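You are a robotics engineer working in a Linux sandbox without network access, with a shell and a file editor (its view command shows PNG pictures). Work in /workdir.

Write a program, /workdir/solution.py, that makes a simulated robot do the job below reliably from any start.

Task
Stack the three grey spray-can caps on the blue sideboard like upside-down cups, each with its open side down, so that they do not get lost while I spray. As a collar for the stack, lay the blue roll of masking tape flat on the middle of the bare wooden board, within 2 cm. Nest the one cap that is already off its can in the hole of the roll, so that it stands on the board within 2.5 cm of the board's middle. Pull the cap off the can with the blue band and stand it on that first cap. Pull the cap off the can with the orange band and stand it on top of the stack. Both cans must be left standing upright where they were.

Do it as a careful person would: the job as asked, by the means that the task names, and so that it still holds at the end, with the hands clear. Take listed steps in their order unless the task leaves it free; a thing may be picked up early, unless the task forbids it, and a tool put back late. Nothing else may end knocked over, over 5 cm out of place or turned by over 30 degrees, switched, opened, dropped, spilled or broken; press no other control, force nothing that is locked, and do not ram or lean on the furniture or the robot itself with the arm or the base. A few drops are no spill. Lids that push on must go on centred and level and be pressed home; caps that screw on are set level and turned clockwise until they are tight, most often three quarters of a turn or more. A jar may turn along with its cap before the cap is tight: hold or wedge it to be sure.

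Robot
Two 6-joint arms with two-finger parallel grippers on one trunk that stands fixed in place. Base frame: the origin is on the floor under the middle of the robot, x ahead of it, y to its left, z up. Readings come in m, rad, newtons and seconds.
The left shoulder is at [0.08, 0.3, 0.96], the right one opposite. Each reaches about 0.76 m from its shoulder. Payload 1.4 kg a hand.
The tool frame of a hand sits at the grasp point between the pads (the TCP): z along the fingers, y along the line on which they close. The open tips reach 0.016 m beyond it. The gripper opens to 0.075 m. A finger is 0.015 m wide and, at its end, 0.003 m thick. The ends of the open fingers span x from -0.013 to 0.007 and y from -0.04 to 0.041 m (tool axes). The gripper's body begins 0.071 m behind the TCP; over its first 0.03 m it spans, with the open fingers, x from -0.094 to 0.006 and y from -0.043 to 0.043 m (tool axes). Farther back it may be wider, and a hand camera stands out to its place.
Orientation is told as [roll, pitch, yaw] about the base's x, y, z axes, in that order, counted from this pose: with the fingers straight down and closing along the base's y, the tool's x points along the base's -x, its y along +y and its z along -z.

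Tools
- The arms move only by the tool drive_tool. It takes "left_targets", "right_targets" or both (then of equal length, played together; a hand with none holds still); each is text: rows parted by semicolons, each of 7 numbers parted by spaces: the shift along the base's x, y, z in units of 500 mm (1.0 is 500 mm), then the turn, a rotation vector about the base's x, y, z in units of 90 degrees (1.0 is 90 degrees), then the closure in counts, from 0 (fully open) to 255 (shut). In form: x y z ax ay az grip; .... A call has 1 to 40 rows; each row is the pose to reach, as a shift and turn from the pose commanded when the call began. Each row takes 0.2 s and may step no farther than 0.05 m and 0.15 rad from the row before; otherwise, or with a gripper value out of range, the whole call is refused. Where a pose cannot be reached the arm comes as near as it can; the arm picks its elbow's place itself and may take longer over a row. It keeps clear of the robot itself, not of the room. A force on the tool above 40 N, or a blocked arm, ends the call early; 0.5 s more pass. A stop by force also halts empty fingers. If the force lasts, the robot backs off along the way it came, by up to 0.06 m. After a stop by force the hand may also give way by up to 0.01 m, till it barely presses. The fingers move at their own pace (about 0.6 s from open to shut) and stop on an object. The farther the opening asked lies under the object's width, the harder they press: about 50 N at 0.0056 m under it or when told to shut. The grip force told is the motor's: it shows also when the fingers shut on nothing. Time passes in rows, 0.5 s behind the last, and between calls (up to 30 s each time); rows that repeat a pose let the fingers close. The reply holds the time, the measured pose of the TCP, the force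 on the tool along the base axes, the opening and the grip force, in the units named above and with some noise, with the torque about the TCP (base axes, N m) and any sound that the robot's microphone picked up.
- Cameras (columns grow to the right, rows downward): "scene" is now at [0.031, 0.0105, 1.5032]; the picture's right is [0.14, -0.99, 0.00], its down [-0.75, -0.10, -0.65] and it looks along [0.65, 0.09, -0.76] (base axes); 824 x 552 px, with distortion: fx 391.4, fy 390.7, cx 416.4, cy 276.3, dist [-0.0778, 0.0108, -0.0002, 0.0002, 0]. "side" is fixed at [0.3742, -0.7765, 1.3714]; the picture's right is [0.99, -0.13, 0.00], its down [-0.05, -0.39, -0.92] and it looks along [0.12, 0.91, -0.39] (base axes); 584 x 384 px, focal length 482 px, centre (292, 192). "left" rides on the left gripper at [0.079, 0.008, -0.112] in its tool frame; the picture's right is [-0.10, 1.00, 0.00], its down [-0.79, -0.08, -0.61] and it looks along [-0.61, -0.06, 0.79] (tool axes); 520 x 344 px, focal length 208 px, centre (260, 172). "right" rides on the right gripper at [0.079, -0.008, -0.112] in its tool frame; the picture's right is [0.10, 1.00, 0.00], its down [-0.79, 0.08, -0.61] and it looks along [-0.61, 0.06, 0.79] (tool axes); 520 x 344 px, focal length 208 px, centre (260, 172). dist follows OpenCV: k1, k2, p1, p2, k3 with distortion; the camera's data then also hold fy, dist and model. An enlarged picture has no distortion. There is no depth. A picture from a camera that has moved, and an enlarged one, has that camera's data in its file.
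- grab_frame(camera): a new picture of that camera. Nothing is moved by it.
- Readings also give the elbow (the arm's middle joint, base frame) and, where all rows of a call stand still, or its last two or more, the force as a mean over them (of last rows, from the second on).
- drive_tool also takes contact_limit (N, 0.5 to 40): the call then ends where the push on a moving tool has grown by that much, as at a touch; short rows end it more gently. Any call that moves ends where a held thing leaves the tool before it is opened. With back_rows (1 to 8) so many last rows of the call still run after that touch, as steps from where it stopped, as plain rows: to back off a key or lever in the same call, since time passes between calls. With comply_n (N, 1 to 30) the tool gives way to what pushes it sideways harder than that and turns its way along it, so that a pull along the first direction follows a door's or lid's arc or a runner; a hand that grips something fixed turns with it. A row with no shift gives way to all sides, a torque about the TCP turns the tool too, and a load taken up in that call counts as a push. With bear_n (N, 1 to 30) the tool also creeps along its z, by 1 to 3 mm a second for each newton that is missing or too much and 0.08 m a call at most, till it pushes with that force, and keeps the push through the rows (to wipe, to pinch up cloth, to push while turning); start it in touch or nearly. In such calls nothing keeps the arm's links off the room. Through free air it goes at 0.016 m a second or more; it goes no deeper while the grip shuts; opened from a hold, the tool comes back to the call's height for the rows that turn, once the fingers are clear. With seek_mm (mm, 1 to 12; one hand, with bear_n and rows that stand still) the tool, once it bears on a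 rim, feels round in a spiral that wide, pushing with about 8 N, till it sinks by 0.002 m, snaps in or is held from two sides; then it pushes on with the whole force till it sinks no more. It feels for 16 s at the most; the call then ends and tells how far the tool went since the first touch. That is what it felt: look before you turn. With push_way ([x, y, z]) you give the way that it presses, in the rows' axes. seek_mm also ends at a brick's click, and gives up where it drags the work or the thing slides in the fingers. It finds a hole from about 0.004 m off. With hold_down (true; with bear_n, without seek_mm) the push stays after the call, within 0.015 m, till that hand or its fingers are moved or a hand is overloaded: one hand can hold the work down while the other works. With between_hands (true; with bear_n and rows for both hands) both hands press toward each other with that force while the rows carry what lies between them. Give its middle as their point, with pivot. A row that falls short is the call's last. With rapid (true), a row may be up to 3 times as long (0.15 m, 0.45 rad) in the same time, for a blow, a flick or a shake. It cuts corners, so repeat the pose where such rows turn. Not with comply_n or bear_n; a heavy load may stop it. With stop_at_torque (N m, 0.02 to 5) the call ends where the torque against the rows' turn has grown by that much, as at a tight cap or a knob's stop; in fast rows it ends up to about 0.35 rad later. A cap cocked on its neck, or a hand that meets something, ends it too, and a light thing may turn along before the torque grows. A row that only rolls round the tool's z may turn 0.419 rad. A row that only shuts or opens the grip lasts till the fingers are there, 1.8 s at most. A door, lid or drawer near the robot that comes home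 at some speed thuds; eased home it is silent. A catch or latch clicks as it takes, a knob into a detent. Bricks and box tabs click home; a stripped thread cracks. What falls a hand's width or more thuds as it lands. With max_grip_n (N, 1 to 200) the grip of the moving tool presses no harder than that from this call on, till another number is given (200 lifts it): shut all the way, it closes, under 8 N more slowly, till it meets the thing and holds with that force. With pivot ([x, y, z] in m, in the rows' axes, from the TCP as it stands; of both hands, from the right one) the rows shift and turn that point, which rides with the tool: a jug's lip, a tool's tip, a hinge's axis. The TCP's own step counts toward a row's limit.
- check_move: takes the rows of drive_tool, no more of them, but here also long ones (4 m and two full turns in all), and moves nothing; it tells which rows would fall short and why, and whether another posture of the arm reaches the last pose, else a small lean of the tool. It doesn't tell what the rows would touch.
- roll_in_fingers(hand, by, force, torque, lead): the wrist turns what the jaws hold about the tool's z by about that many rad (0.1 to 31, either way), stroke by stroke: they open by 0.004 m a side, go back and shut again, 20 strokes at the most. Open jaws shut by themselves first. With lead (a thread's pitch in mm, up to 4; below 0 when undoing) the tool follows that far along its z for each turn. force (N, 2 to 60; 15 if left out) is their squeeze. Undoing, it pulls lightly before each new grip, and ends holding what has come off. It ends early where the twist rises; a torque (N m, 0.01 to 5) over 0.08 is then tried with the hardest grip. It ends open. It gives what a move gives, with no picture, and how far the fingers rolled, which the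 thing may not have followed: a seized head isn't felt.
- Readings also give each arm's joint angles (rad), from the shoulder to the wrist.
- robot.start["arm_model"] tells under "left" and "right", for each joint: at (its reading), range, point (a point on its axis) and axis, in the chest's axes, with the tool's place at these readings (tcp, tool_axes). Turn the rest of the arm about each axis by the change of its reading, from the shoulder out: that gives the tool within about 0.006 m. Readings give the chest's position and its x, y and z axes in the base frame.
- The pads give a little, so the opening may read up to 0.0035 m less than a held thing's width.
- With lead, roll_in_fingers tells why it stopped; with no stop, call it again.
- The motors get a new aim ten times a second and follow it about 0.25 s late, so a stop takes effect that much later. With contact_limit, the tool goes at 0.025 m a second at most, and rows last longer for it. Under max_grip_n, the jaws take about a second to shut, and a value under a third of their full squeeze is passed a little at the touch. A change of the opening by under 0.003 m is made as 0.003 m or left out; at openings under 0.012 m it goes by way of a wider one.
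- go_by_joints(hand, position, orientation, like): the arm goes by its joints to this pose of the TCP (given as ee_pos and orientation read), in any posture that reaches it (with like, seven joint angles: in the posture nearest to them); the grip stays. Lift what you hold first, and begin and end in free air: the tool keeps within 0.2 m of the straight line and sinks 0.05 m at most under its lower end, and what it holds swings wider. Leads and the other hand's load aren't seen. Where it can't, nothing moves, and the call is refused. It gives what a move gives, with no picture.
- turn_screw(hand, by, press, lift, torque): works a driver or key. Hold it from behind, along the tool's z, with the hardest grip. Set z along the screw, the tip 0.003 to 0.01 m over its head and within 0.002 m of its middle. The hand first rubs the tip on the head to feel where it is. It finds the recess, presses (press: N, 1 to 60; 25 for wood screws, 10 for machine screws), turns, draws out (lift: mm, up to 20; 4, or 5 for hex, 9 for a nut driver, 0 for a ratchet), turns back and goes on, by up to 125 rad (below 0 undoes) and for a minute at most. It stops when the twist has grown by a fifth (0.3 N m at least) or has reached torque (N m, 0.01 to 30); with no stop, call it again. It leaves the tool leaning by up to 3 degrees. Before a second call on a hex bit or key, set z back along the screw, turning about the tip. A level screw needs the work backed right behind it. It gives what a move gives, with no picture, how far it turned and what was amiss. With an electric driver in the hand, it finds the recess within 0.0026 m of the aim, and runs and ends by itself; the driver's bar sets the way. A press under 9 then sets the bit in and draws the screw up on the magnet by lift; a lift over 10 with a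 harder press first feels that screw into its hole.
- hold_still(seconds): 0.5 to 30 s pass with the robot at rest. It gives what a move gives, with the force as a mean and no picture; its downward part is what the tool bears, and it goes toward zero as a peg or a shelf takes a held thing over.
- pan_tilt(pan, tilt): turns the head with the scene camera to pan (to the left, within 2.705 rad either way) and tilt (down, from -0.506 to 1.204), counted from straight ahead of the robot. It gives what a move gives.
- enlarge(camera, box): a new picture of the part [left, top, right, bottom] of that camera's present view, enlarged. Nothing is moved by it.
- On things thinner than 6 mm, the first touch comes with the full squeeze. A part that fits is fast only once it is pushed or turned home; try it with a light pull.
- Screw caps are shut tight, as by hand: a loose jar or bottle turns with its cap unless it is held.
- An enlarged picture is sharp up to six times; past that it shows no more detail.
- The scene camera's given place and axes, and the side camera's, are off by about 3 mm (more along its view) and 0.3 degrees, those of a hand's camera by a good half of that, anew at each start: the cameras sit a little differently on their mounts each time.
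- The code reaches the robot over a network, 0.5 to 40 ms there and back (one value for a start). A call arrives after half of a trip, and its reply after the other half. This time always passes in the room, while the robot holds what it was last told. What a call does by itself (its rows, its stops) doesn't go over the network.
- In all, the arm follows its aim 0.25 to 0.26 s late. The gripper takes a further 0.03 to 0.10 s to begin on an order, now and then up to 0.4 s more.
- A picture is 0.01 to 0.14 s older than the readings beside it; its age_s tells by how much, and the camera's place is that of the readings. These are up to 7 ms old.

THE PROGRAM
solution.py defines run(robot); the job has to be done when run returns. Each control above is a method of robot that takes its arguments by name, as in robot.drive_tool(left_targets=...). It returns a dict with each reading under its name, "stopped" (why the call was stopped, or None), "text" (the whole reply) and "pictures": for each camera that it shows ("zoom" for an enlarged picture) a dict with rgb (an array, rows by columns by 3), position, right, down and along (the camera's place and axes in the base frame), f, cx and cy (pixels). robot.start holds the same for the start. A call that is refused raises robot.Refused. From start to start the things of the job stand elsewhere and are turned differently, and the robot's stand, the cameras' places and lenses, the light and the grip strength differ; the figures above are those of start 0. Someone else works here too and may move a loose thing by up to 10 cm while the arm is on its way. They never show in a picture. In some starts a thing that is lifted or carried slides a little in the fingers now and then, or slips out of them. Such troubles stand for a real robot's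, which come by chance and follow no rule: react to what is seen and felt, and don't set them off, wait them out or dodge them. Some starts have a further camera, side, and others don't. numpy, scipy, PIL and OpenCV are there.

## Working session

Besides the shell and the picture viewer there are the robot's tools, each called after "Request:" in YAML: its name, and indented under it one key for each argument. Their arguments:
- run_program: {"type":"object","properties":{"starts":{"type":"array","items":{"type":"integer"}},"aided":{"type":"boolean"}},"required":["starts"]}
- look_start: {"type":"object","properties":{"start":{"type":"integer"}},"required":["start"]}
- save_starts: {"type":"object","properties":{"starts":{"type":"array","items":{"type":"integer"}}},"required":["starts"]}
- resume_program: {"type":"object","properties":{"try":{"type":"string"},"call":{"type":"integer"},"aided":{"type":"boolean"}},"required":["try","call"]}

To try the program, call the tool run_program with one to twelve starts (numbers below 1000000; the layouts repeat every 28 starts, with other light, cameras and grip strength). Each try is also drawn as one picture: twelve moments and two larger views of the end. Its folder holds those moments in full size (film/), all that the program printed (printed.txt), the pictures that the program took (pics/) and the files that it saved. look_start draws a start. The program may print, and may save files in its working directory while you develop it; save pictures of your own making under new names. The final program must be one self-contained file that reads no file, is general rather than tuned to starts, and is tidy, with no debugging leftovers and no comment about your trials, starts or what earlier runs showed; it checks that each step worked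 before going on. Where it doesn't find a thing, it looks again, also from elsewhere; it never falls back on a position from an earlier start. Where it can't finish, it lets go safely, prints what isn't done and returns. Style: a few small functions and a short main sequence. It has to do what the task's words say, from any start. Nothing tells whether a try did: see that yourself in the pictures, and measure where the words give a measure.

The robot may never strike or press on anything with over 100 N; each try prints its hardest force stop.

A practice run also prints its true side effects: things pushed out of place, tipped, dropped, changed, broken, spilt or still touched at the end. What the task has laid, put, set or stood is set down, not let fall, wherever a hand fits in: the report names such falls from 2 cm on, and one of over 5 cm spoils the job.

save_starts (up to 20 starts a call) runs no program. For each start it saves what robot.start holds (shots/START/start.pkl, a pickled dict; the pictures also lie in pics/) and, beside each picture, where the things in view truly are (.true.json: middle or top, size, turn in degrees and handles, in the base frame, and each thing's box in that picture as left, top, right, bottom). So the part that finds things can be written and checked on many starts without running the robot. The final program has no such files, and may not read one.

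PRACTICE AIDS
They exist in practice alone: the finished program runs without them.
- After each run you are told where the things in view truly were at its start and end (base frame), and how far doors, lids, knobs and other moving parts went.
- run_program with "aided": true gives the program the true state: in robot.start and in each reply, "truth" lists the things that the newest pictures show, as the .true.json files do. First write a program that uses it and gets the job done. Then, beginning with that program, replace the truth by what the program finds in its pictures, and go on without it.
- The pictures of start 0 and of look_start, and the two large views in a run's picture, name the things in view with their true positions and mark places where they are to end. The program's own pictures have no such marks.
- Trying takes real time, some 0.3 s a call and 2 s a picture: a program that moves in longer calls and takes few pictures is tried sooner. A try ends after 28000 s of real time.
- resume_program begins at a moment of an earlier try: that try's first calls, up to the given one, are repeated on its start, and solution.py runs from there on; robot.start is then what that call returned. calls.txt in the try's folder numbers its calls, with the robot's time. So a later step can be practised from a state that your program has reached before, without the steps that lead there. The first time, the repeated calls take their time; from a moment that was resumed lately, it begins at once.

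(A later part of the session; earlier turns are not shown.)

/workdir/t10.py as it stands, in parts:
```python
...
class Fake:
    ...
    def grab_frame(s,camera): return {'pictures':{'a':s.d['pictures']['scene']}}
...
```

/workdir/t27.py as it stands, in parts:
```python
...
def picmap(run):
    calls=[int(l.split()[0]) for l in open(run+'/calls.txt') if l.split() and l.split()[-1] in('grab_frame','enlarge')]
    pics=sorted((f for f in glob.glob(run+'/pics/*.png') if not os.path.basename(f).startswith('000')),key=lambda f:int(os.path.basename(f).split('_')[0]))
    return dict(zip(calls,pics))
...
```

```bash
cd /workdir; cat dev.py; echo ------; cat dev2.py; echo ------; cat harness.py; echo -----; cat lg.sh mont.py; ls runs | tail -45 | tr '\n' ' '
```

```text
import numpy as np, pickle
from scipy.spatial.transform import Rotation as Rot
np.set_printoptions(precision=3,suppress=True,linewidth=200)
R0=np.diag([-1.,1,-1])
BASE={'left':np.array([0.06,0.3]),'right':np.array([0.06,-0.3])}
def toolR(yaw,tilt,roll=0):
    return Rot.from_euler('z',yaw).as_matrix()@Rot.from_euler('y',-tilt).as_matrix()@R0@Rot.from_euler('z',roll).as_matrix()
def pose(r,h):
    return np.array(r[h+'_ee_pos']),Rot.from_euler('xyz',r[h+'_orientation']).as_matrix()@R0
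def rad(h,xy,z,tilt,dyaw=0,roll=0):
    d=np.array(xy)-BASE[h]
    return np.r_[xy,z],toolR(np.arctan2(d[1],d[0])+np.radians(dyaw),np.radians(tilt),np.radians(roll))
class D:
    def __init__(s,robot):
        s.robot=robot;s.r=robot.start;s.log=[('start',robot.start,None)];s.cmd={h:pose(robot.start,h) for h in BASE};s.g={h:0 for h in BASE}
    def go(s,t,step=0.03,grip={},quiet=False,**kw):
        n=1;d={};s.g.update(grip)
        for h,(p,R) in t.items():
            d[h]=(p-s.cmd[h][0],Rot.from_matrix(R@s.cmd[h][1].T).as_rotvec())
            n=max(n,int(np.ceil(np.linalg.norm(d[h][0])/step)),int(np.ceil(np.linalg.norm(d[h][1])/0.12)))
        a={h+'_targets':';'.join(' '.join('%.5f'%v for v in np.r_[dp*k/n/0.5,dr*k/n/(np.pi/2)])+' %d'%s.g[h] for k in range(1,n+1)) for h,(dp,dr) in d.items()}
        r=s.r=s.robot.drive_tool(**a,**kw);s.cmd.update(t);s.log.append(('go',r,dict(s.cmd)))
        if not quiet:
          for h in (t if quiet is False else BASE): s.say(h)
        return r
    def say(s,h):
        r=s.r;p,R=pose(r,h);print(h[0],'t',r['time'],'cmd',s.cmd[h][0],'err',np.round((p-s.cmd[h][0])*1e3,1),np.round(np.degrees(Rot.from_matrix(R@s.cmd[h][1].T).as_rotvec()),1),'F',r[h+'_ft_force'],'op',r[h+'_opening'],r[h+'_grasp_force'],r['stopped'] or '')
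    def shift(s,h,d,**kw):
        return s.go({h:(s.cmd[h][0]+np.array(d),s.cmd[h][1])},**kw)
    def pic(s,cam,box=None):
        r=s.robot.grab_frame(camera=cam) if box is None else s.robot.enlarge(camera=cam,box=[int(v) for v in box])
        s.log.append(('pic',r,(cam,s.r)));return list(r['pictures'].values())[0]
    def zoom(s,cam,P,pt,w):
        d=np.array(pt)-P['position'];u=P['cx']+P['f']*(d@P['right'])/(d@P['along']);v=P['cy']+P['f']*(d@P['down'])/(d@P['along'])
        H,W=P['rgb'].shape[:2];u=np.clip(u,w/2,W-w/2);v=np.clip(v,w/3,H-w/3)
        return s.pic(cam,[u-w/2,v-w/3,u+w/2,v+w/3])
    def save(s): pickle.dump(s.log,open('log.pkl','wb'))
    def park(s):
        s.go({h:(np.r_[s.cmd[h][0][:2],1.06],toolR(0,0.5)) for h in BASE},quiet=True)
        s.go({'left':rad('left',(0.3,0.42),1.08,60),'right':rad('right',(0.3,-0.42),1.08,60)},quiet=True)
        s.r=s.robot.pan_tilt(pan=0,tilt=0.9)
------
import pickle,sys,time
import numpy as np
np.set_printoptions(precision=4,suppress=True,linewidth=200)
def load(*names):
    g={}
    for n in names: exec(compile(open(f'/workdir/parts/{n}.py').read(),n,'exec'),g)
    return g
def overlay(g,view,items,sc=1.5):
    import cv2
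    im=cv2.resize(view.rgb[:,:,::-1].copy(),None,fx=sc,fy=sc,interpolation=cv2.INTER_CUBIC)
    for shape,pose,col in items:
        pts,n=g['outline'](view,shape,pose,5)
        if not len(pts): continue
        for u in view.project(pose.apply(pts)): cv2.circle(im,(int((u[0]*sc-.5)*16),int((u[1]*sc-.5)*16)),14,col,-1,cv2.LINE_AA,4)
    return im
------
"""dev only: builds the module from parts and logs what it does"""
import glob,pickle,time,numpy as np,cv2,os
from dev2 import overlay
np.set_printoptions(precision=4,suppress=True,linewidth=200)
def build(robot,verbose=True):
    g={}
    for f in sorted(glob.glob('/workdir/parts/*.py')): exec(compile(open(f).read(),f,'exec'),g)
    os.makedirs('fits',exist_ok=True)
    class R:
        Refused=robot.Refused;start=robot.start;n=0;truth=None;seen=None;known=[];t=0;last=None
        def __getattr__(s,name):
            def call(**k):
                r=getattr(robot,name)(**k);R.n+=1;R.t=r.get('time',R.t);R.last=r
                if r.get('truth'):
                    R.truth=r['truth'];T=things(R)
                    if T!=R.seen:
                        new=[t for t in T if t not in R.known];R.known+=new;R.seen=T
                        if new:say('    T',*new)
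                if r.get('stopped'):say('STOP',r['stopped'])
                for l in r['text'].split('\n'):
                    if 'out of reach' in l or 'short' in l: say('SHORT',l[:150])
                    if 'sound' in l or 'heard' in l: say('SOUND',l)
                return r
            return call
    log=open('log.txt','w')
    def say(*a):
        print('#%d %.0fs'%(R.n,R.t),*a,flush=True,file=log)
        if a[0] in('STOP','TROUBLE') or a[0][:3] in('Set','The') or a[0][0] in 'TN' and a[0]!='TRUTH' or a[0]=='SOUND' and 'pop' not in a[1]:print('#%d'%R.n,*[str(x)[:110] for x in a])
    names={id(v):k for k,v in g.items() if isinstance(v,g['Shape'])}
    fit0=g['fit'];cnt=[0]
    def fit(view,shape,guess,doubt,*a):
        pose,q=fit0(view,shape,guess,doubt,*a);cnt[0]+=1
        tilt=np.degrees(np.arccos(min(1,pose.R[:,2]@guess.R[:,2])))
        say('  fit',names.get(id(shape),'held' if shape.collar is None else 'pile'),'scene' if view.camera.p[2]>1.3 else 'hand',pose.p.round(4),'d',((pose.p-guess.p)*1e3).round(1),'tilt %.1f q %.2f'%(tilt,q))
        cv2.imwrite('fits/%03d_%03d.jpg'%(R.n,cnt[0]),overlay(g,view,[(shape,guess,(0,0,255)),(shape,pose,(0,255,0))],1.0 if view.size[0]>600 else 1.5))
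        return pose,q
    g['fit']=fit
    def wrap(name):
        f=g[name]
        def w(*a,**k):
            say('>',name,*[getattr(x,'name',x) for x in a if isinstance(x,(str,g['Arm']))]);return f(*a,**k)
        g[name]=w
    for n in('shut_on','take_bearings','lay_tape','stack_cap','stack_loose_cap','park','let_go','uncap','pull','set_down','stand_up','recover','carry_can','plan_pull','pull_apart','put_aside','move_can','clear_away','stand_can','turn_cap'):
        if n in g: wrap(n)
    A=g['Arm'];s0=A.settle;g0=A.grip
    def settle(self,pose,*a,**k):
        n=R.n;s0(self,pose,*a,**k)
        say('  settle',self.name[0],pose.p.round(3),'yt',np.degrees(g['level_numbers'](pose)[3:]).round(0),'calls',R.n-n,'miss',((self.pose.p-pose.p)*1e3).round(1),'lead',((self.command.p-self.reading.p)*1e3).round(0),'slack %d'%(self.balls(pose)[2]*1e3))
    def grip(self,*a,**k):
        g0(self,*a,**k);say('  grip',self.name[0],a,'->',self.opening,R.last[self.name+'_grasp_force'])
    t0=A.touch_down
    def touch_down(self,pose,*a,**k):
        n=R.n;t0(self,pose,*a,**k)
        say('  down',self.name[0],'calls',R.n-n,'miss',((self.pose.p-pose.p)*1e3).round(1),'lead',((self.command.p-self.reading.p)*1e3).round(0),'F',R.last[self.name+'_ft_force'])
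    A.touch_down=touch_down
    si0=A.sight
    def sight(self,*a,**k):
        r=si0(self,*a,**k)
        if len(a)>2: say('  corr',self.name[0],(self.correction.p*1e3).round(),np.degrees(g['rotvec'](self.correction.R)).round(1))
        return r
    A.sight=sight
    l0=A.learn
    def learn(self,*a):
        l0(self,*a);say('  offsets',self.name[0],np.degrees(self.offsets).round(1))
    A.learn=learn
    r0=g['route']
    def route(arm,goal,*a):
        t=time.process_time();P=r0(arm,goal,*a);c=g['passage_cost'](arm,np.array([g['level_numbers'](p) for p in [arm.pose]+P]))
        say('  route',arm.name[0],goal.p.round(3),np.degrees(g['level_numbers'](goal)[3:]).round(),'n',len(P),'cost %.1f %.1f %.1f'%(c[0],c.max(),c[-1]),'cpu %.1f'%(time.process_time()-t));return P
    g['route']=route;g['print']=say
    d0=g['drive'];g['LOG']=[1]
    def drive(moves,**k):
        try: d0(moves,**k)
        finally:
          if g['LOG'][0] or len(moves)>1:
            for a in moves: say('    d',a.name[0],a.pose.p.round(4),'yt',np.degrees(g['level_numbers'](a.pose)[3:]).round(1),'lead',((a.command.p-a.reading.p)*1e3).round(0),np.degrees(g['rotvec'](a.command.R@a.reading.R.T)).round(1),'F',R.last.get(a.name+'_ft_force'),a.opening)
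    g['drive']=drive
    A.settle=settle;A.grip=grip;g['say']=say;g['RR']=R
    W=g['World'];v0=W.survey
    def survey(self):
        v0(self)
        if self.lost: return
        say('SURVEY board',self.board.p[:2],'tape',self.tape.p,'stack',[c.p for c in self.stack],'loose',[c.p for c in self.loose],{k:(c.p[:2],bool(self.capped[k])) for k,c in self.cans.items()})
        v=self.view;im=v.rgb[:,:,::-1].copy();im[self.unexplained>0]//=2
        for x,y,r,top in self.clutter:
            a,b=v.project(np.array([[x,y,.8],[x,y,top]])).astype(int);cv2.line(im,tuple(a),tuple(b),(0,255,255),1);cv2.circle(im,tuple(a),2,(0,0,255),-1)
        cv2.imwrite('fits/%03d_survey.jpg'%R.n,im)
        if R.truth: say('TRUTH',things(R))
    W.survey=survey
    return g,R()
def things(R):
    t=R.truth;t=t['things'] if isinstance(t,dict) else t
    return [(x['name'][:6],x['centre'],x['tilt']) for x in t if x['name'] in('masking tape','bare sample board','lid','spray can')]
-----
#!/bin/bash
# lg.sh run from to [grep -v pattern]
awk -v a=$2 -v b=$3 '{n=substr($1,2)+0} n>=a && n<=b' runs/$1/log.txt | grep -v TRUTH | grep -vE "${4:-zzzz}" | cut -c1-${5:-170}
import sys,cv2,numpy as np
# usage: mont.py out cols width files...
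out,cols,w=sys.argv[1],int(sys.argv[2]),int(sys.argv[3]);fs=sys.argv[4:]
h=int(w*2/3);ims=[]
for f in fs:
    im=cv2.imread(f);s=min(w/im.shape[1],h/im.shape[0]);im=cv2.resize(im,None,fx=s,fy=s,interpolation=cv2.INTER_AREA if s<1 else cv2.INTER_CUBIC)
    c=np.zeros((h,w,3),np.uint8);c[:min(h,im.shape[0]),:min(w,im.shape[1])]=im[:h,:w]
    p=f.split('/');cv2.putText(c,(p[-3][-9:]+' ' if len(p)>2 else '')+p[-1][:-4],(5,16),0,0.5,(0,255,255),1);ims.append(c)
while len(ims)%cols: ims.append(ims[0]*0)
cv2.imwrite(out,np.vstack([np.hstack(ims[i:i+cols]) for i in range(0,len(ims),cols)]))
037_start207 037_start208 037_start211 037_start213 037_start214 037_start216 037_start217 037_start219 037_start220 038_start200 038_start220 039_start220 040_start214 041_start214 041_start220 041_start229 041_start230 041_start234 041_start237 041_start248 041_start257 042_start301 042_start303 042_start306 042_start310 042_start313 042_start316 042_start319 042_start322 042_start325 042_start329 042_start332 042_start335 043_start393 043_start395 043_start397 043_start398 043_start399 043_start401 043_start402 043_start404 043_start407 043_start410 043_start412 043_start416 
```

```bash
cd /workdir; sed -n '395,560p' runs/043_start402/calls.txt | awk '{printf "%s:%s:%s  ", $1,$2,$4} NR%8==0{print ""}'; echo; ls runs/043_start402/film; cat runs/043_start402/pics/567_left.json
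```

```text
395:559.2:drive_tool  396:560.1:drive_tool  397:561.0:drive_tool  398:572.2:drive_tool  399:575.9:drive_tool  400:576.9:drive_tool  401:577.6:drive_tool  402:578.3:drive_tool  
403:579.0:drive_tool  404:579.8:drive_tool  405:580.5:drive_tool  406:581.2:drive_tool  407:582.0:drive_tool  408:582.7:drive_tool  409:583.4:drive_tool  410:584.1:drive_tool  
411:584.9:drive_tool  412:585.6:drive_tool  413:586.5:drive_tool  414:587.3:drive_tool  415:588.0:drive_tool  416:588.7:drive_tool  417:589.5:drive_tool  418:590.2:drive_tool  
419:590.9:drive_tool  420:591.6:drive_tool  421:601.0:drive_tool  422:601.0:grab_frame  423:602.6:drive_tool  424:603.3:drive_tool  425:604.1:drive_tool  426:604.8:drive_tool  
427:605.5:drive_tool  428:606.2:drive_tool  429:606.3:grab_frame  430:607.8:drive_tool  431:608.5:drive_tool  432:608.5:grab_frame  433:609.6:drive_tool  434:610.3:drive_tool  
435:611.1:drive_tool  436:611.8:drive_tool  437:612.6:drive_tool  438:612.6:grab_frame  439:613.6:drive_tool  440:613.6:grab_frame  441:615.4:drive_tool  442:616.1:drive_tool  
443:616.8:drive_tool  444:617.6:drive_tool  445:618.3:drive_tool  446:619.0:drive_tool  447:619.8:drive_tool  448:620.6:drive_tool  449:623.1:drive_tool  450:624.2:drive_tool  
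451:624.2:grab_frame  452:630.8:drive_tool  453:631.7:drive_tool  454:632.6:drive_tool  455:633.6:drive_tool  456:644.4:drive_tool  457:648.1:drive_tool  458:649.1:drive_tool  
459:649.8:drive_tool  460:650.5:drive_tool  461:651.3:drive_tool  462:652.0:drive_tool  463:652.7:drive_tool  464:653.5:drive_tool  465:654.2:drive_tool  466:654.9:drive_tool  
467:655.6:drive_tool  468:656.4:drive_tool  469:657.1:drive_tool  470:657.8:drive_tool  471:658.6:drive_tool  472:659.4:drive_tool  473:660.1:drive_tool  474:660.9:drive_tool  
475:661.6:drive_tool  476:662.3:drive_tool  477:663.7:drive_tool  478:666.6:drive_tool  479:672.8:drive_tool  480:678.0:drive_tool  481:678.1:grab_frame  482:678.3:grab_frame  
483:680.6:drive_tool  484:681.3:drive_tool  485:682.2:drive_tool  486:682.9:drive_tool  487:683.6:drive_tool  488:683.6:grab_frame  489:683.9:grab_frame  490:684.8:drive_tool  
491:685.5:drive_tool  492:686.2:drive_tool  493:686.2:grab_frame  494:686.5:grab_frame  495:687.4:drive_tool  496:688.1:drive_tool  497:688.8:drive_tool  498:688.9:grab_frame  
499:689.1:grab_frame  500:690.0:drive_tool  501:690.7:drive_tool  502:691.4:drive_tool  503:692.5:drive_tool  504:693.2:drive_tool  505:693.9:drive_tool  506:694.0:grab_frame  
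507:694.2:grab_frame  508:695.1:drive_tool  509:695.9:drive_tool  510:696.6:drive_tool  511:697.4:drive_tool  512:698.1:drive_tool  513:699.1:drive_tool  514:699.2:grab_frame  
515:699.4:grab_frame  516:700.4:drive_tool  517:701.2:drive_tool  518:701.9:drive_tool  519:702.8:drive_tool  520:703.5:drive_tool  521:704.3:drive_tool  522:705.2:drive_tool  
523:705.9:drive_tool  524:706.7:drive_tool  525:707.4:drive_tool  526:707.4:grab_frame  527:707.6:grab_frame  528:708.8:drive_tool  529:709.5:drive_tool  530:710.2:drive_tool  
531:711.0:drive_tool  532:711.7:drive_tool  533:712.4:drive_tool  534:713.3:drive_tool  535:714.0:drive_tool  536:714.7:drive_tool  537:715.5:drive_tool  538:716.2:drive_tool  
539:717.1:drive_tool  540:719.8:drive_tool  541:728.1:drive_tool  542:729.1:pan_tilt  543:729.1:grab_frame  544:730.4:enlarge  545:730.8:enlarge  546:731.1:enlarge  
547:731.9:enlarge  548:732.6:enlarge  549:733.3:enlarge  550:741.8:drive_tool  551:741.9:grab_frame  552:743.4:drive_tool  553:744.2:drive_tool  554:744.2:grab_frame  
555:745.0:drive_tool  556:745.8:drive_tool  557:746.5:drive_tool  558:747.2:drive_tool  559:747.9:drive_tool  560:748.6:drive_tool  
00_0s.png
01_38s.png
02_81s.png
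03_136s.png
04_191s.png
05_265s.png
06_349s.png
07_497s.png
08_644s.png
09_768s.png
10_848s.png
11_911s.png
{"position": [0.5772, 0.0291, 0.9054], "right": [0.4397, 0.8982, -0.0058], "down": [-0.4076, 0.2054, 0.8898], "along": [0.8004, -0.3888, 0.4563], "f": 207.5, "cx": 260.0, "cy": 172.0, "age_s": 0.105}
```

```bash
cd /workdir; cat stub_main.py; for d in runs/034_* runs/037_* runs/042_* runs/043_*; do echo "$(basename $d) surveys $(ls $d/pics/*_scene.png | wc -l) calls $(wc -l < $d/calls.txt) setbacks $(grep -c Setback $d/printed.txt)"; done; python3 - <<'E'
import glob,cv2,numpy as np
ims=[]
for d in sorted(glob.glob('runs/034_*')+glob.glob('runs/037_*')+glob.glob('runs/042_*')+glob.glob('runs/043_*')):
    z=sorted(glob.glob(d+'/pics/*.png'),key=lambda f:int(f.split('/')[-1].split('_')[0]))
    i=max(k for k,f in enumerate(z) if 'scene' in f)
    im=cv2.imread(z[min(i+3,len(z)-1)]); h,w=im.shape[:2]; im=cv2.resize(im[:,w//5:-w//5],(230,256))
    cv2.putText(im,d[5:8]+'/'+d[-3:],(4,18),0,0.6,(0,0,255),2); ims.append(im)
while len(ims)%8: ims.append(ims[0]*0)
cv2.imwrite('/tmp/ends.png',np.vstack([np.hstack(ims[i:i+8]) for i in range(0,len(ims),8)]))
E
```

```text
import sys; sys.path.insert(0,'/workdir')
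import harness
def run(robot):
    g,robot=harness.build(robot)
    g['run'](robot)
034_start102 surveys 8 calls 422 setbacks 0
034_start104 surveys 8 calls 449 setbacks 0
034_start105 surveys 8 calls 413 setbacks 0
037_start200 surveys 10 calls 489 setbacks 2
037_start201 surveys 11 calls 590 setbacks 0
037_start203 surveys 8 calls 408 setbacks 0
037_start207 surveys 8 calls 430 setbacks 0
037_start208 surveys 10 calls 534 setbacks 0
037_start211 surveys 9 calls 468 setbacks 0
037_start213 surveys 8 calls 402 setbacks 0
037_start214 surveys 12 calls 142 setbacks 9
037_start216 surveys 8 calls 426 setbacks 0
037_start217 surveys 8 calls 447 setbacks 0
037_start219 surveys 8 calls 403 setbacks 0
037_start220 surveys 14 calls 325 setbacks 9
042_start301 surveys 8 calls 444 setbacks 0
042_start303 surveys 8 calls 383 setbacks 0
042_start306 surveys 9 calls 508 setbacks 0
042_start310 surveys 8 calls 397 setbacks 0
042_start313 surveys 12 calls 610 setbacks 1
042_start316 surveys 11 calls 501 setbacks 2
042_start319 surveys 8 calls 450 setbacks 0
042_start322 surveys 10 calls 488 setbacks 1
042_start325 surveys 8 calls 421 setbacks 0
042_start329 surveys 9 calls 418 setbacks 1
042_start332 surveys 13 calls 594 setbacks 4
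042_start335 surveys 10 calls 480 setbacks 1
043_start393 surveys 8 calls 438 setbacks 0
043_start395 surveys 8 calls 398 setbacks 0
043_start397 surveys 11 calls 594 setbacks 0
043_start398 surveys 8 calls 387 setbacks 0
043_start399 surveys 9 calls 404 setbacks 1
043_start401 surveys 8 calls 382 setbacks 0
043_start402 surveys 14 calls 712 setbacks 3
043_start404 surveys 9 calls 474 setbacks 0
043_start407 surveys 9 calls 521 setbacks 0
043_start410 surveys 8 calls 424 setbacks 0
043_start412 surveys 8 calls 414 setbacks 0
043_start416 surveys 8 calls 406 setbacks 0
```

View /tmp/ends.png

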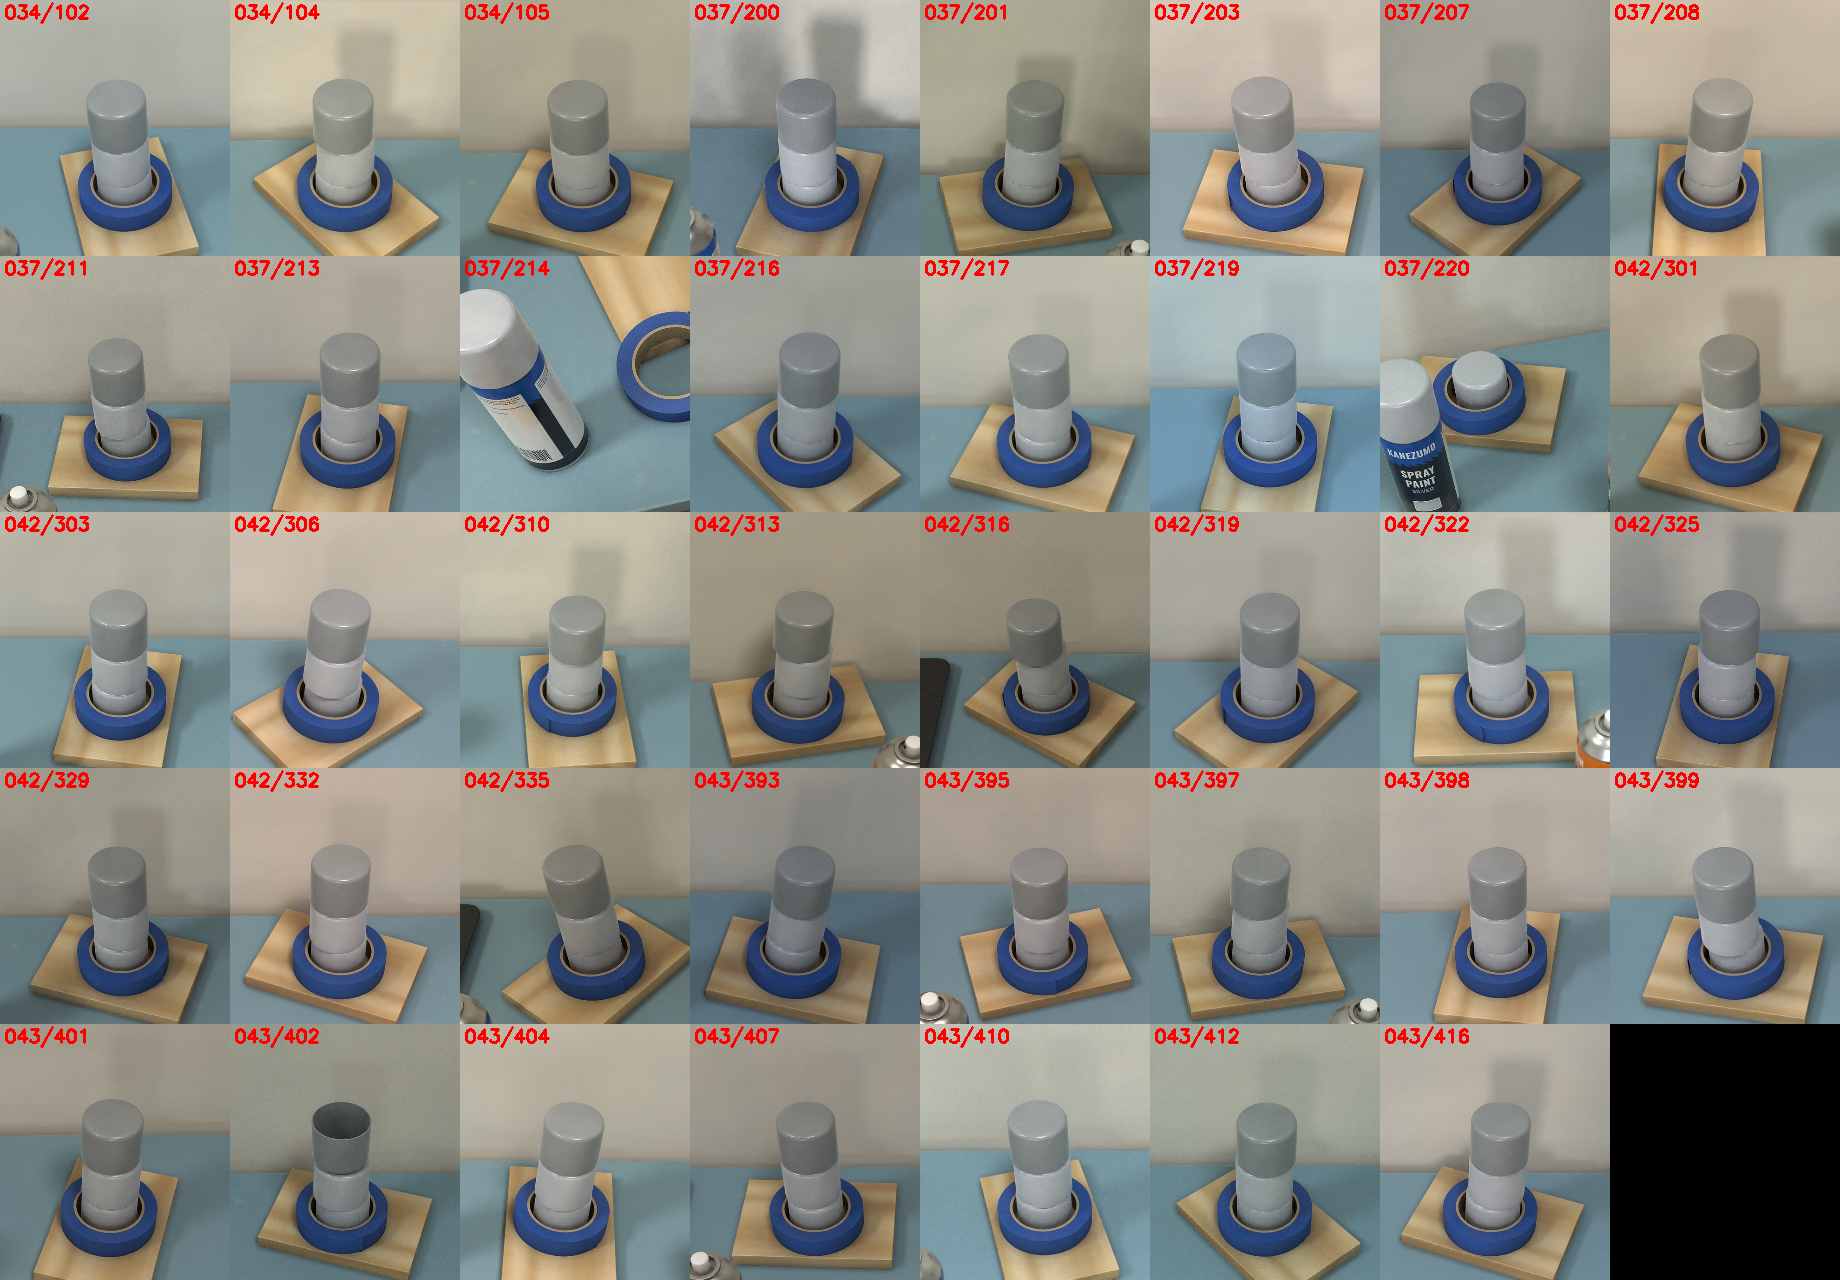

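```bash
cd /workdir; python3 - <<'E'
import glob,cv2,numpy as np
rows=[]
for n in ['043_start397','043_start404','043_start407','037_start201','037_start208','037_start211','042_start306','042_start313','042_start335','042_start332']:
    z=sorted(glob.glob('runs/'+n+'/pics/*_scene.png'))[3:]
    ims=[cv2.resize(cv2.imread(f)[130:400,230:640],(228,150)) for f in z][-8:]
    cv2.putText(ims[0],n[-3:],(4,18),0,0.6,(0,0,255),2)
    while len(ims)<8: ims.append(ims[0]*0)
    rows.append(np.hstack(ims))
cv2.imwrite('/tmp/surv.png',np.vstack(rows))
E
cp stub_main.py solution.py
```

```text
(no output)
```

View /tmp/surv.png

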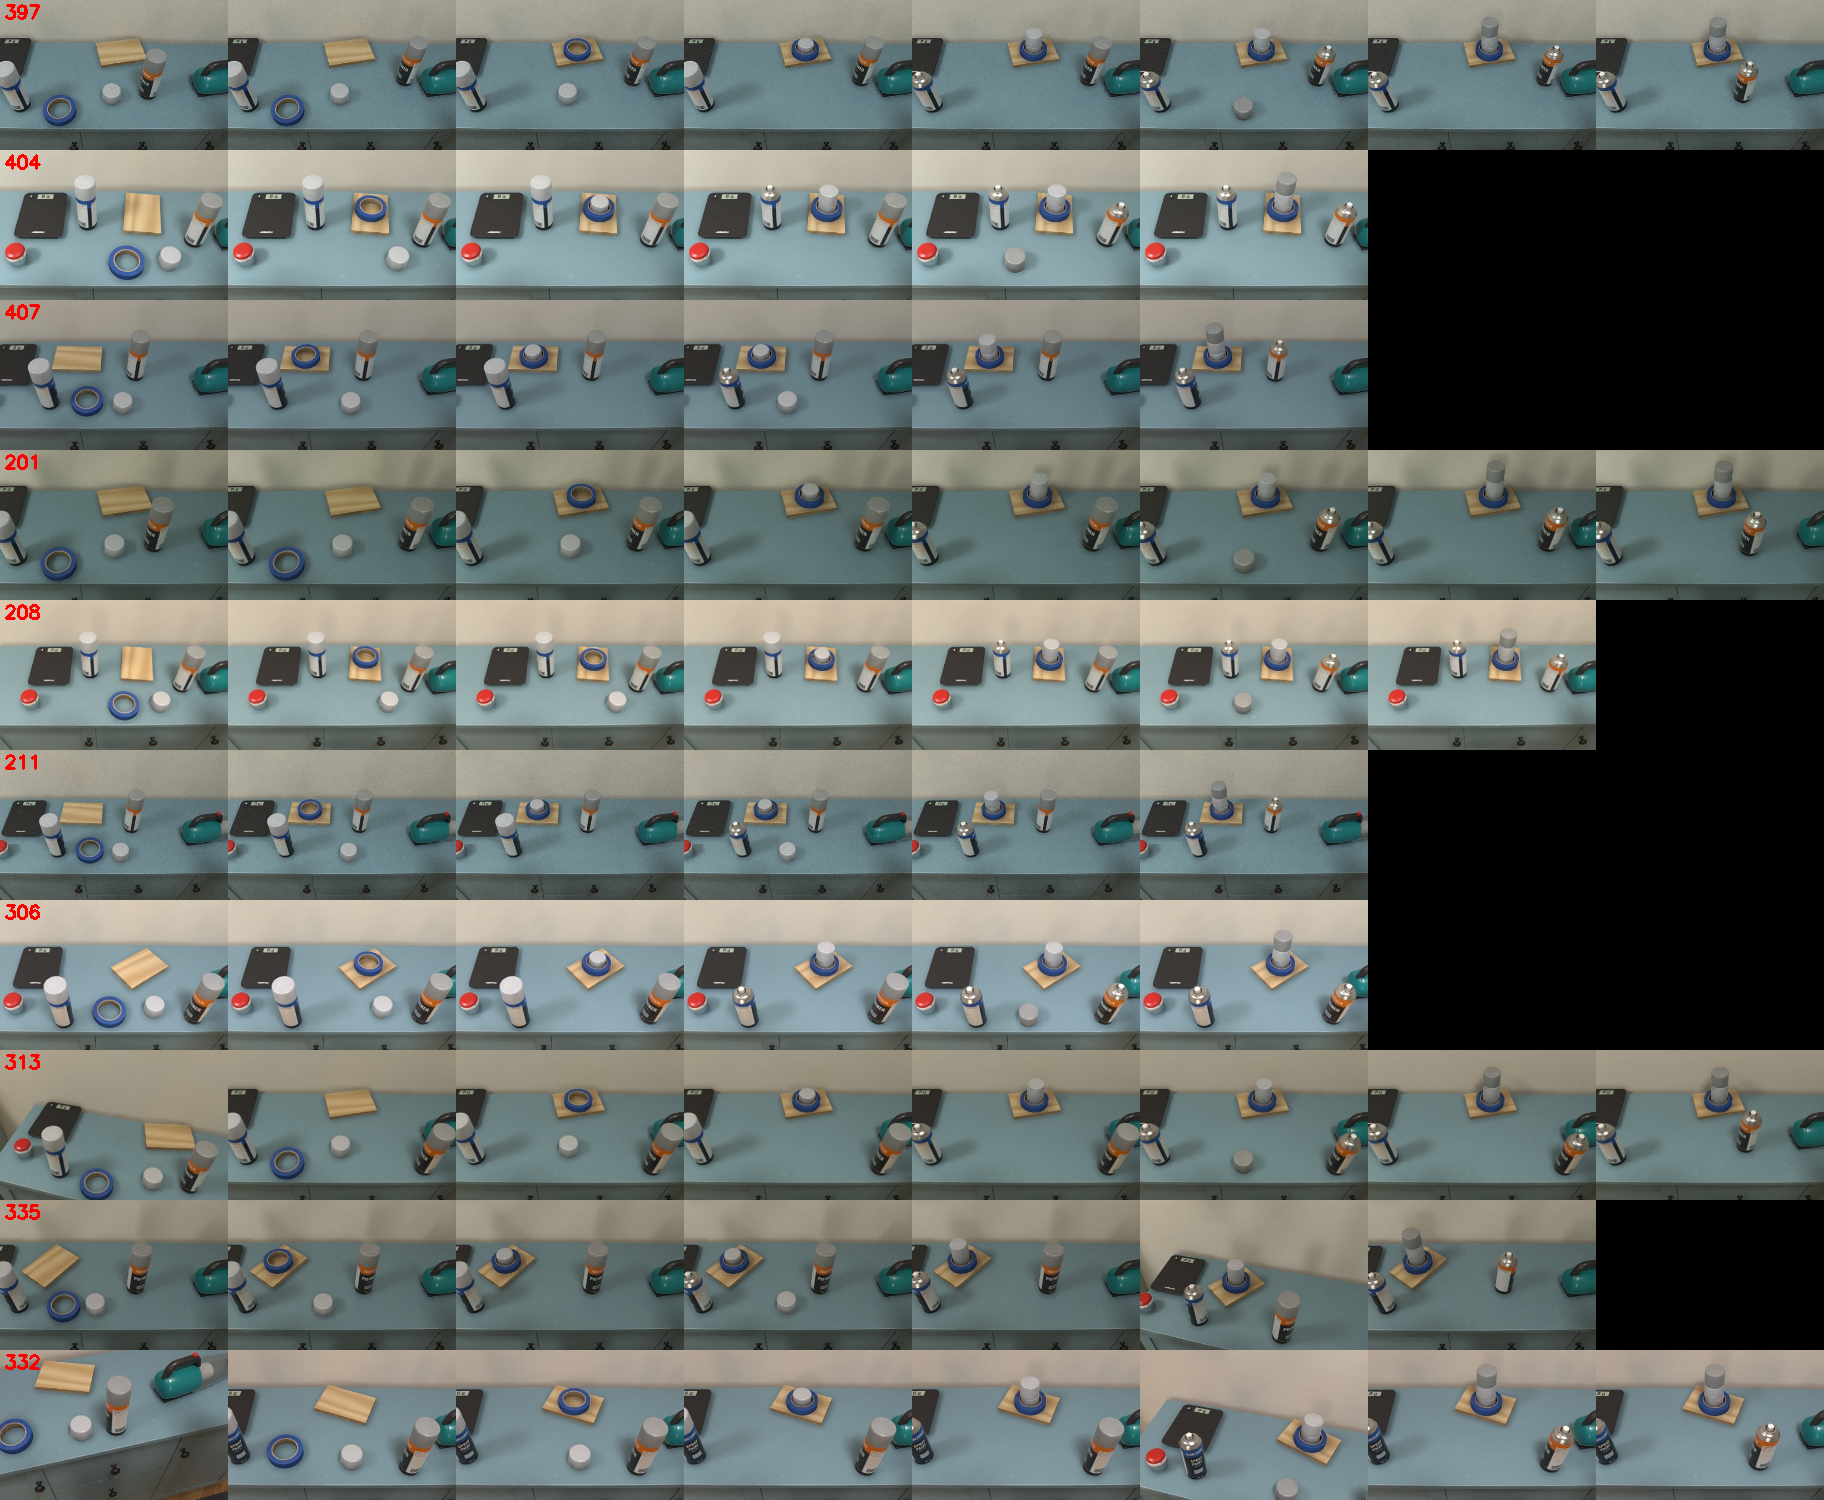

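Request:
run_program:
  starts: [402]
  aided: true

```text
start 402: the program ran to its end; ended at 697 s after 535 calls; force stops 0; side effects: none; picture: runs/044_start402/film.png
truly, at the start (base frame, m): masking tape middle [0.475, 0.014, 0.812], turned -90.0 degrees; bare sample board middle [0.699, -0.035, 0.809], turned 73.0 degrees; lid middle [0.46, -0.093, 0.826], turned 90.0 degrees; spray can middle [0.417, 0.182, 0.889], turned 137.0 degrees; lid middle [0.417, 0.182, 0.973], turned 137.0 degrees; spray can middle [0.412, -0.185, 0.889], turned 65.0 degrees; lid middle [0.412, -0.185, 0.973], turned 65.0 degrees; dial middle [0.47, 0.387, 0.848], turned to 0.0 degrees (shut 0.0, open 355.0); kitchen timer middle [0.47, 0.387, 0.817], turned 90.0 degrees; kitchen scale middle [0.66, 0.337, 0.809], turned 90.0 degrees; top sideboard drawer middle [0.524, -0.25, 0.63], slid to 0.0 (shut 0.0, open 0.308); hand vacuum middle [0.57, -0.621, 0.876], turned 100.0 degrees; kitchen scale tare button middle [0.746, 0.392, 0.819], slid to -0.0 (shut 0.0, open 0.002)
truly, at the end (base frame, m): masking tape middle [0.692, -0.028, 0.83], turned -80.0 degrees; bare sample board middle [0.699, -0.035, 0.809], turned 73.0 degrees; lid middle [0.691, -0.029, 0.844], turned 86.0 degrees; spray can middle [0.415, 0.18, 0.889], turned 136.0 degrees; lid middle [0.692, -0.03, 0.895], turned -26.0 degrees; spray can middle [0.4, -0.191, 0.889], turned 65.0 degrees; lid middle [0.692, -0.031, 0.947], turned 148.0 degrees; dial middle [0.47, 0.387, 0.848], turned to 0.0 degrees (shut 0.0, open 355.0); hand vacuum power button middle [0.556, -0.542, 0.952], slid to -0.0 (shut 0.0, open 0.002); kitchen timer middle [0.47, 0.387, 0.817], turned 90.0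 degrees; hand vacuum middle [0.57, -0.621, 0.876], turned 100.0 degrees
truly, parts that move: dial turns from 0 (shut) to 355 (open) degrees: 0 at the start, 0 to 0 on the way, 0 at the end; top sideboard drawer slides from 0 (shut) to 308 (open) mm: 0 at the start, 0 to 0 on the way, 0 at the end; kitchen scale tare button slides from 0 (shut) to 2 (open) mm: -0 at the start, -0 to -0 on the way, -0 at the end; hand vacuum power button slides from 0 (shut) to 2 (open) mm: -0 at the start, -0 to -0 on the way, -0 at the end; left sideboard door turns from 0 (shut) to 108 (open) degrees: 0 at the start, 0 to 0 on the way, 0 at the end
#80 Setback: the can has slid in the fingers.
#535 The caps are stacked in the roll and both cans are in their places.
```

```bash
cd /workdir; cat > stub_peek.py <<'E'
import pickle
def run(robot):
    r=robot.start
    print({k:r[k] for k in r if k.startswith('left_')})
    out=[r]
    for cam in ('left','scene'):
        r=robot.grab_frame(camera=cam); out.append(r)
        t=r['truth']; t=t['things'] if isinstance(t,dict) else t
        print(cam,[(x['name'][:6],x['centre'],x['tilt']) for x in t if x['name'] in('masking tape','lid')])
    out.append(robot.enlarge(camera='scene',box=[330,110,510,230]))
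    pickle.dump(out,open('peek.pkl','wb'))
E
cp stub_peek.py solution.py
```

```text
(no output)
```

Request:
resume_program:
  try: "043_start402"
  call: 527
  aided: true

```text
start 402: the program ran to its end; ended at 708 s after 3 calls; force stops 0; side effects: spray paint was pushed out of place; spray paint/cap is still touched; picture: runs/045_start402/film.png
truly, at the start (base frame, m): masking tape middle [0.475, 0.014, 0.812], turned -90.0 degrees; bare sample board middle [0.699, -0.035, 0.809], turned 73.0 degrees; lid middle [0.46, -0.093, 0.826], turned 90.0 degrees; spray can middle [0.417, 0.182, 0.889], turned 137.0 degrees; lid middle [0.417, 0.182, 0.973], turned 137.0 degrees; spray can middle [0.412, -0.185, 0.889], turned 65.0 degrees; lid middle [0.412, -0.185, 0.973], turned 65.0 degrees; dial middle [0.47, 0.387, 0.848], turned to 0.0 degrees (shut 0.0, open 355.0); kitchen timer middle [0.47, 0.387, 0.817], turned 90.0 degrees; kitchen scale middle [0.66, 0.337, 0.809], turned 90.0 degrees; top sideboard drawer middle [0.524, -0.25, 0.63], slid to 0.0 (shut 0.0, open 0.308); hand vacuum middle [0.57, -0.621, 0.876], turned 100.0 degrees; kitchen scale tare button middle [0.746, 0.392, 0.819], slid to -0.0 (shut 0.0, open 0.002)
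truly, at the end (base frame, m): masking tape middle [0.694, -0.028, 0.83], turned -66.0 degrees; bare sample board middle [0.699, -0.035, 0.809], turned 73.0 degrees; lid middle [0.693, -0.028, 0.844], turned 81.0 degrees; spray can middle [0.417, 0.18, 0.889], turned 137.0 degrees; lid middle [0.693, -0.024, 0.895], turned -23.0 degrees; spray can middle [0.504, -0.33, 0.889], turned -27.0 degrees; lid middle [0.688, -0.023, 0.959], turned 155.0 degrees; hand vacuum power button middle [0.556, -0.542, 0.952], slid to -0.0 (shut 0.0, open 0.002); hand vacuum middle [0.57, -0.621, 0.876], turned 100.0 degrees; kitchen scale middle [0.66, 0.337, 0.809], turned 90.0 degrees; top sideboard drawer middle [0.524, -0.25, 0.63], slid to 0.0 (shut 0.0, open 0.308); kitchen scale tare button middle [0.746, 0.392, 0.819], slid to -0.0 (shut 0.0, open 0.002)
truly, parts that move: dial turns from 0 (shut) to 355 (open) degrees: 0 at the start, 0 to 0 on the way, 0 at the end; top sideboard drawer slides from 0 (shut) to 308 (open) mm: 0 at the start, 0 to 0 on the way, 0 at the end; kitchen scale tare button slides from 0 (shut) to 2 (open) mm: -0 at the start, -0 to -0 on the way, -0 at the end; left sideboard door turns from 0 (shut) to 108 (open) degrees: 0 at the start, 0 to 0 on the way, 0 at the end; hand vacuum power button slides from 0 (shut) to 2 (open) mm: -0 at the start, -0 to -0 on the way, -0 at the end
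{'left_ee_pos': [0.6902, -0.0251, 0.9632], 'left_orientation': [-0.499, -1.361, 0.054], 'left_ft_force': [2.6, -0.8, -1.7], 'left_wrist_torque': [0.01, 0.04, 0.02], 'left_opening': 0.0647, 'left_grasp_force': 53.5, 'left_joint angles': [0.475, 0.96, 0.0, 1.098, -0.304, 1.59, 0.105], 'left_elbow': [0.2698, 0.192, 1.1122]}
left [('maskin', [0.694, -0.028, 0.83], 0), ('lid', [0.693, -0.028, 0.844], 0), ('lid', [0.693, -0.024, 0.895], 0), ('lid', [0.688, -0.023, 0.959], 5)]
scene [('maskin', [0.694, -0.028, 0.83], 0), ('lid', [0.693, -0.028, 0.844], 0), ('lid', [0.693, -0.024, 0.895], 0), ('lid', [0.688, -0.023, 0.959], 5)]
```

Request:
resume_program:
  try: "043_start402"
  call: 538
  aided: true

```text
start 402: the program ran to its end; ended at 716 s after 3 calls; force stops 0; side effects: spray paint was pushed out of place; spray paint/cap is still touched; picture: runs/046_start402/film.png
truly, at the start (base frame, m): masking tape middle [0.475, 0.014, 0.812], turned -90.0 degrees; bare sample board middle [0.699, -0.035, 0.809], turned 73.0 degrees; lid middle [0.46, -0.093, 0.826], turned 90.0 degrees; spray can middle [0.417, 0.182, 0.889], turned 137.0 degrees; lid middle [0.417, 0.182, 0.973], turned 137.0 degrees; spray can middle [0.412, -0.185, 0.889], turned 65.0 degrees; lid middle [0.412, -0.185, 0.973], turned 65.0 degrees; dial middle [0.47, 0.387, 0.848], turned to 0.0 degrees (shut 0.0, open 355.0); kitchen timer middle [0.47, 0.387, 0.817], turned 90.0 degrees; kitchen scale middle [0.66, 0.337, 0.809], turned 90.0 degrees; top sideboard drawer middle [0.524, -0.25, 0.63], slid to 0.0 (shut 0.0, open 0.308); hand vacuum middle [0.57, -0.621, 0.876], turned 100.0 degrees; kitchen scale tare button middle [0.746, 0.392, 0.819], slid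 to -0.0 (shut 0.0, open 0.002)
truly, at the end (base frame, m): masking tape middle [0.694, -0.028, 0.83], turned -66.0 degrees; bare sample board middle [0.699, -0.035, 0.809], turned 73.0 degrees; lid middle [0.693, -0.028, 0.844], turned 82.0 degrees; spray can middle [0.417, 0.18, 0.889], turned 137.0 degrees; lid middle [0.693, -0.024, 0.895], turned -22.0 degrees; spray can middle [0.504, -0.33, 0.889], turned -27.0 degrees; lid middle [0.683, -0.019, 0.946], turned 155.0 degrees; hand vacuum power button middle [0.556, -0.542, 0.952], slid to -0.0 (shut 0.0, open 0.002); kitchen scale middle [0.66, 0.337, 0.809], turned 90.0 degrees; hand vacuum middle [0.57, -0.621, 0.876], turned 100.0 degrees; top sideboard drawer middle [0.524, -0.25, 0.63], slid to 0.0 (shut 0.0, open 0.308); kitchen scale tare button middle [0.746, 0.392, 0.819], slid to -0.0 (shut 0.0, open 0.002)
truly, parts that move: dial turns from 0 (shut) to 355 (open) degrees: 0 at the start, 0 to 0 on the way, 0 at the end; top sideboard drawer slides from 0 (shut) to 308 (open) mm: 0 at the start, 0 to 0 on the way, 0 at the end; kitchen scale tare button slides from 0 (shut) to 2 (open) mm: -0 at the start, -0 to -0 on the way, -0 at the end; hand vacuum power button slides from 0 (shut) to 2 (open) mm: -0 at the start, -0 to -0 on the way, -0 at the end
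{'left_ee_pos': [0.6855, -0.0218, 0.9489], 'left_orientation': [-0.832, -1.426, 0.38], 'left_ft_force': [-2.1, 1.1, 1.6], 'left_wrist_torque': [0.08, 0.06, 0.0], 'left_opening': 0.0647, 'left_grasp_force': 53.6, 'left_joint angles': [0.471, 0.955, 0.0, 1.25, -0.538, 1.587, 0.108], 'left_elbow': [0.2701, 0.193, 1.1119]}
left [('maskin', [0.694, -0.028, 0.83], 0), ('lid', [0.693, -0.028, 0.844], 0), ('lid', [0.693, -0.024, 0.895], 0), ('lid', [0.683, -0.019, 0.946], 11)]
scene [('maskin', [0.694, -0.028, 0.83], 0), ('lid', [0.693, -0.028, 0.844], 0), ('lid', [0.693, -0.024, 0.895], 0), ('lid', [0.683, -0.019, 0.946], 11)]
```

Request:
resume_program:
  try: "043_start402"
  call: 539
  aided: true

```text
start 402: the program ran to its end; ended at 717 s after 3 calls; force stops 0; side effects: spray paint was pushed out of place; picture: runs/047_start402/film.png
truly, at the start (base frame, m): masking tape middle [0.475, 0.014, 0.812], turned -90.0 degrees; bare sample board middle [0.699, -0.035, 0.809], turned 73.0 degrees; lid middle [0.46, -0.093, 0.826], turned 90.0 degrees; spray can middle [0.417, 0.182, 0.889], turned 137.0 degrees; lid middle [0.417, 0.182, 0.973], turned 137.0 degrees; spray can middle [0.412, -0.185, 0.889], turned 65.0 degrees; lid middle [0.412, -0.185, 0.973], turned 65.0 degrees; dial middle [0.47, 0.387, 0.848], turned to 0.0 degrees (shut 0.0, open 355.0); kitchen timer middle [0.47, 0.387, 0.817], turned 90.0 degrees; kitchen scale middle [0.66, 0.337, 0.809], turned 90.0 degrees; top sideboard drawer middle [0.524, -0.25, 0.63], slid to 0.0 (shut 0.0, open 0.308); hand vacuum middle [0.57, -0.621, 0.876], turned 100.0 degrees; kitchen scale tare button middle [0.746, 0.392, 0.819], slid to -0.0 (shut 0.0, open 0.002)
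truly, at the end (base frame, m): masking tape middle [0.694, -0.028, 0.83], turned -66.0 degrees; bare sample board middle [0.699, -0.035, 0.809], turned 73.0 degrees; lid middle [0.693, -0.028, 0.844], turned 82.0 degrees; spray can middle [0.417, 0.18, 0.889], turned 137.0 degrees; lid middle [0.694, -0.025, 0.895], turned -22.0 degrees; spray can middle [0.504, -0.33, 0.889], turned -27.0 degrees; lid middle [0.6, -0.002, 0.829], turned -123.0 degrees; hand vacuum power button middle [0.556, -0.542, 0.952], slid to -0.0 (shut 0.0, open 0.002); kitchen scale middle [0.66, 0.337, 0.809], turned 90.0 degrees; hand vacuum middle [0.57, -0.621, 0.876], turned 100.0 degrees; top sideboard drawer middle [0.524, -0.25, 0.63], slid to 0.0 (shut 0.0, open 0.308); kitchen scale tare button middle [0.746, 0.392, 0.819], slid to -0.0 (shut 0.0, open 0.002)
truly, parts that move: dial turns from 0 (shut) to 355 (open) degrees: 0 at the start, 0 to 0 on the way, 0 at the end; top sideboard drawer slides from 0 (shut) to 308 (open) mm: 0 at the start, 0 to 0 on the way, 0 at the end; kitchen scale tare button slides from 0 (shut) to 2 (open) mm: -0 at the start, -0 to -0 on the way, -0 at the end; hand vacuum power button slides from 0 (shut) to 2 (open) mm: -0 at the start, -0 to -0 on the way, -0 at the end
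{'left_ee_pos': [0.686, -0.0218, 0.9486], 'left_orientation': [-0.855, -1.429, 0.4], 'left_ft_force': [-2.6, 1.2, 1.6], 'left_mean force': [-3.32, 1.77, 2.17], 'left_wrist_torque': [0.05, 0.07, 0.02], 'left_opening': 0.0749, 'left_grasp_force': 0.1, 'left_joint angles': [0.471, 0.958, 0.0, 1.25, -0.545, 1.581, 0.108], 'left_elbow': [0.27, 0.1931, 1.1121]}
left [('maskin', [0.694, -0.028, 0.83], 0), ('lid', [0.693, -0.028, 0.844], 0), ('lid', [0.694, -0.025, 0.895], 0), ('lid', [0.596, -0.003, 0.832], 171)]
scene [('maskin', [0.694, -0.028, 0.83], 0), ('lid', [0.693, -0.028, 0.844], 0), ('lid', [0.694, -0.025, 0.895], 0), ('lid', [0.599, -0.002, 0.83], 174)]
```

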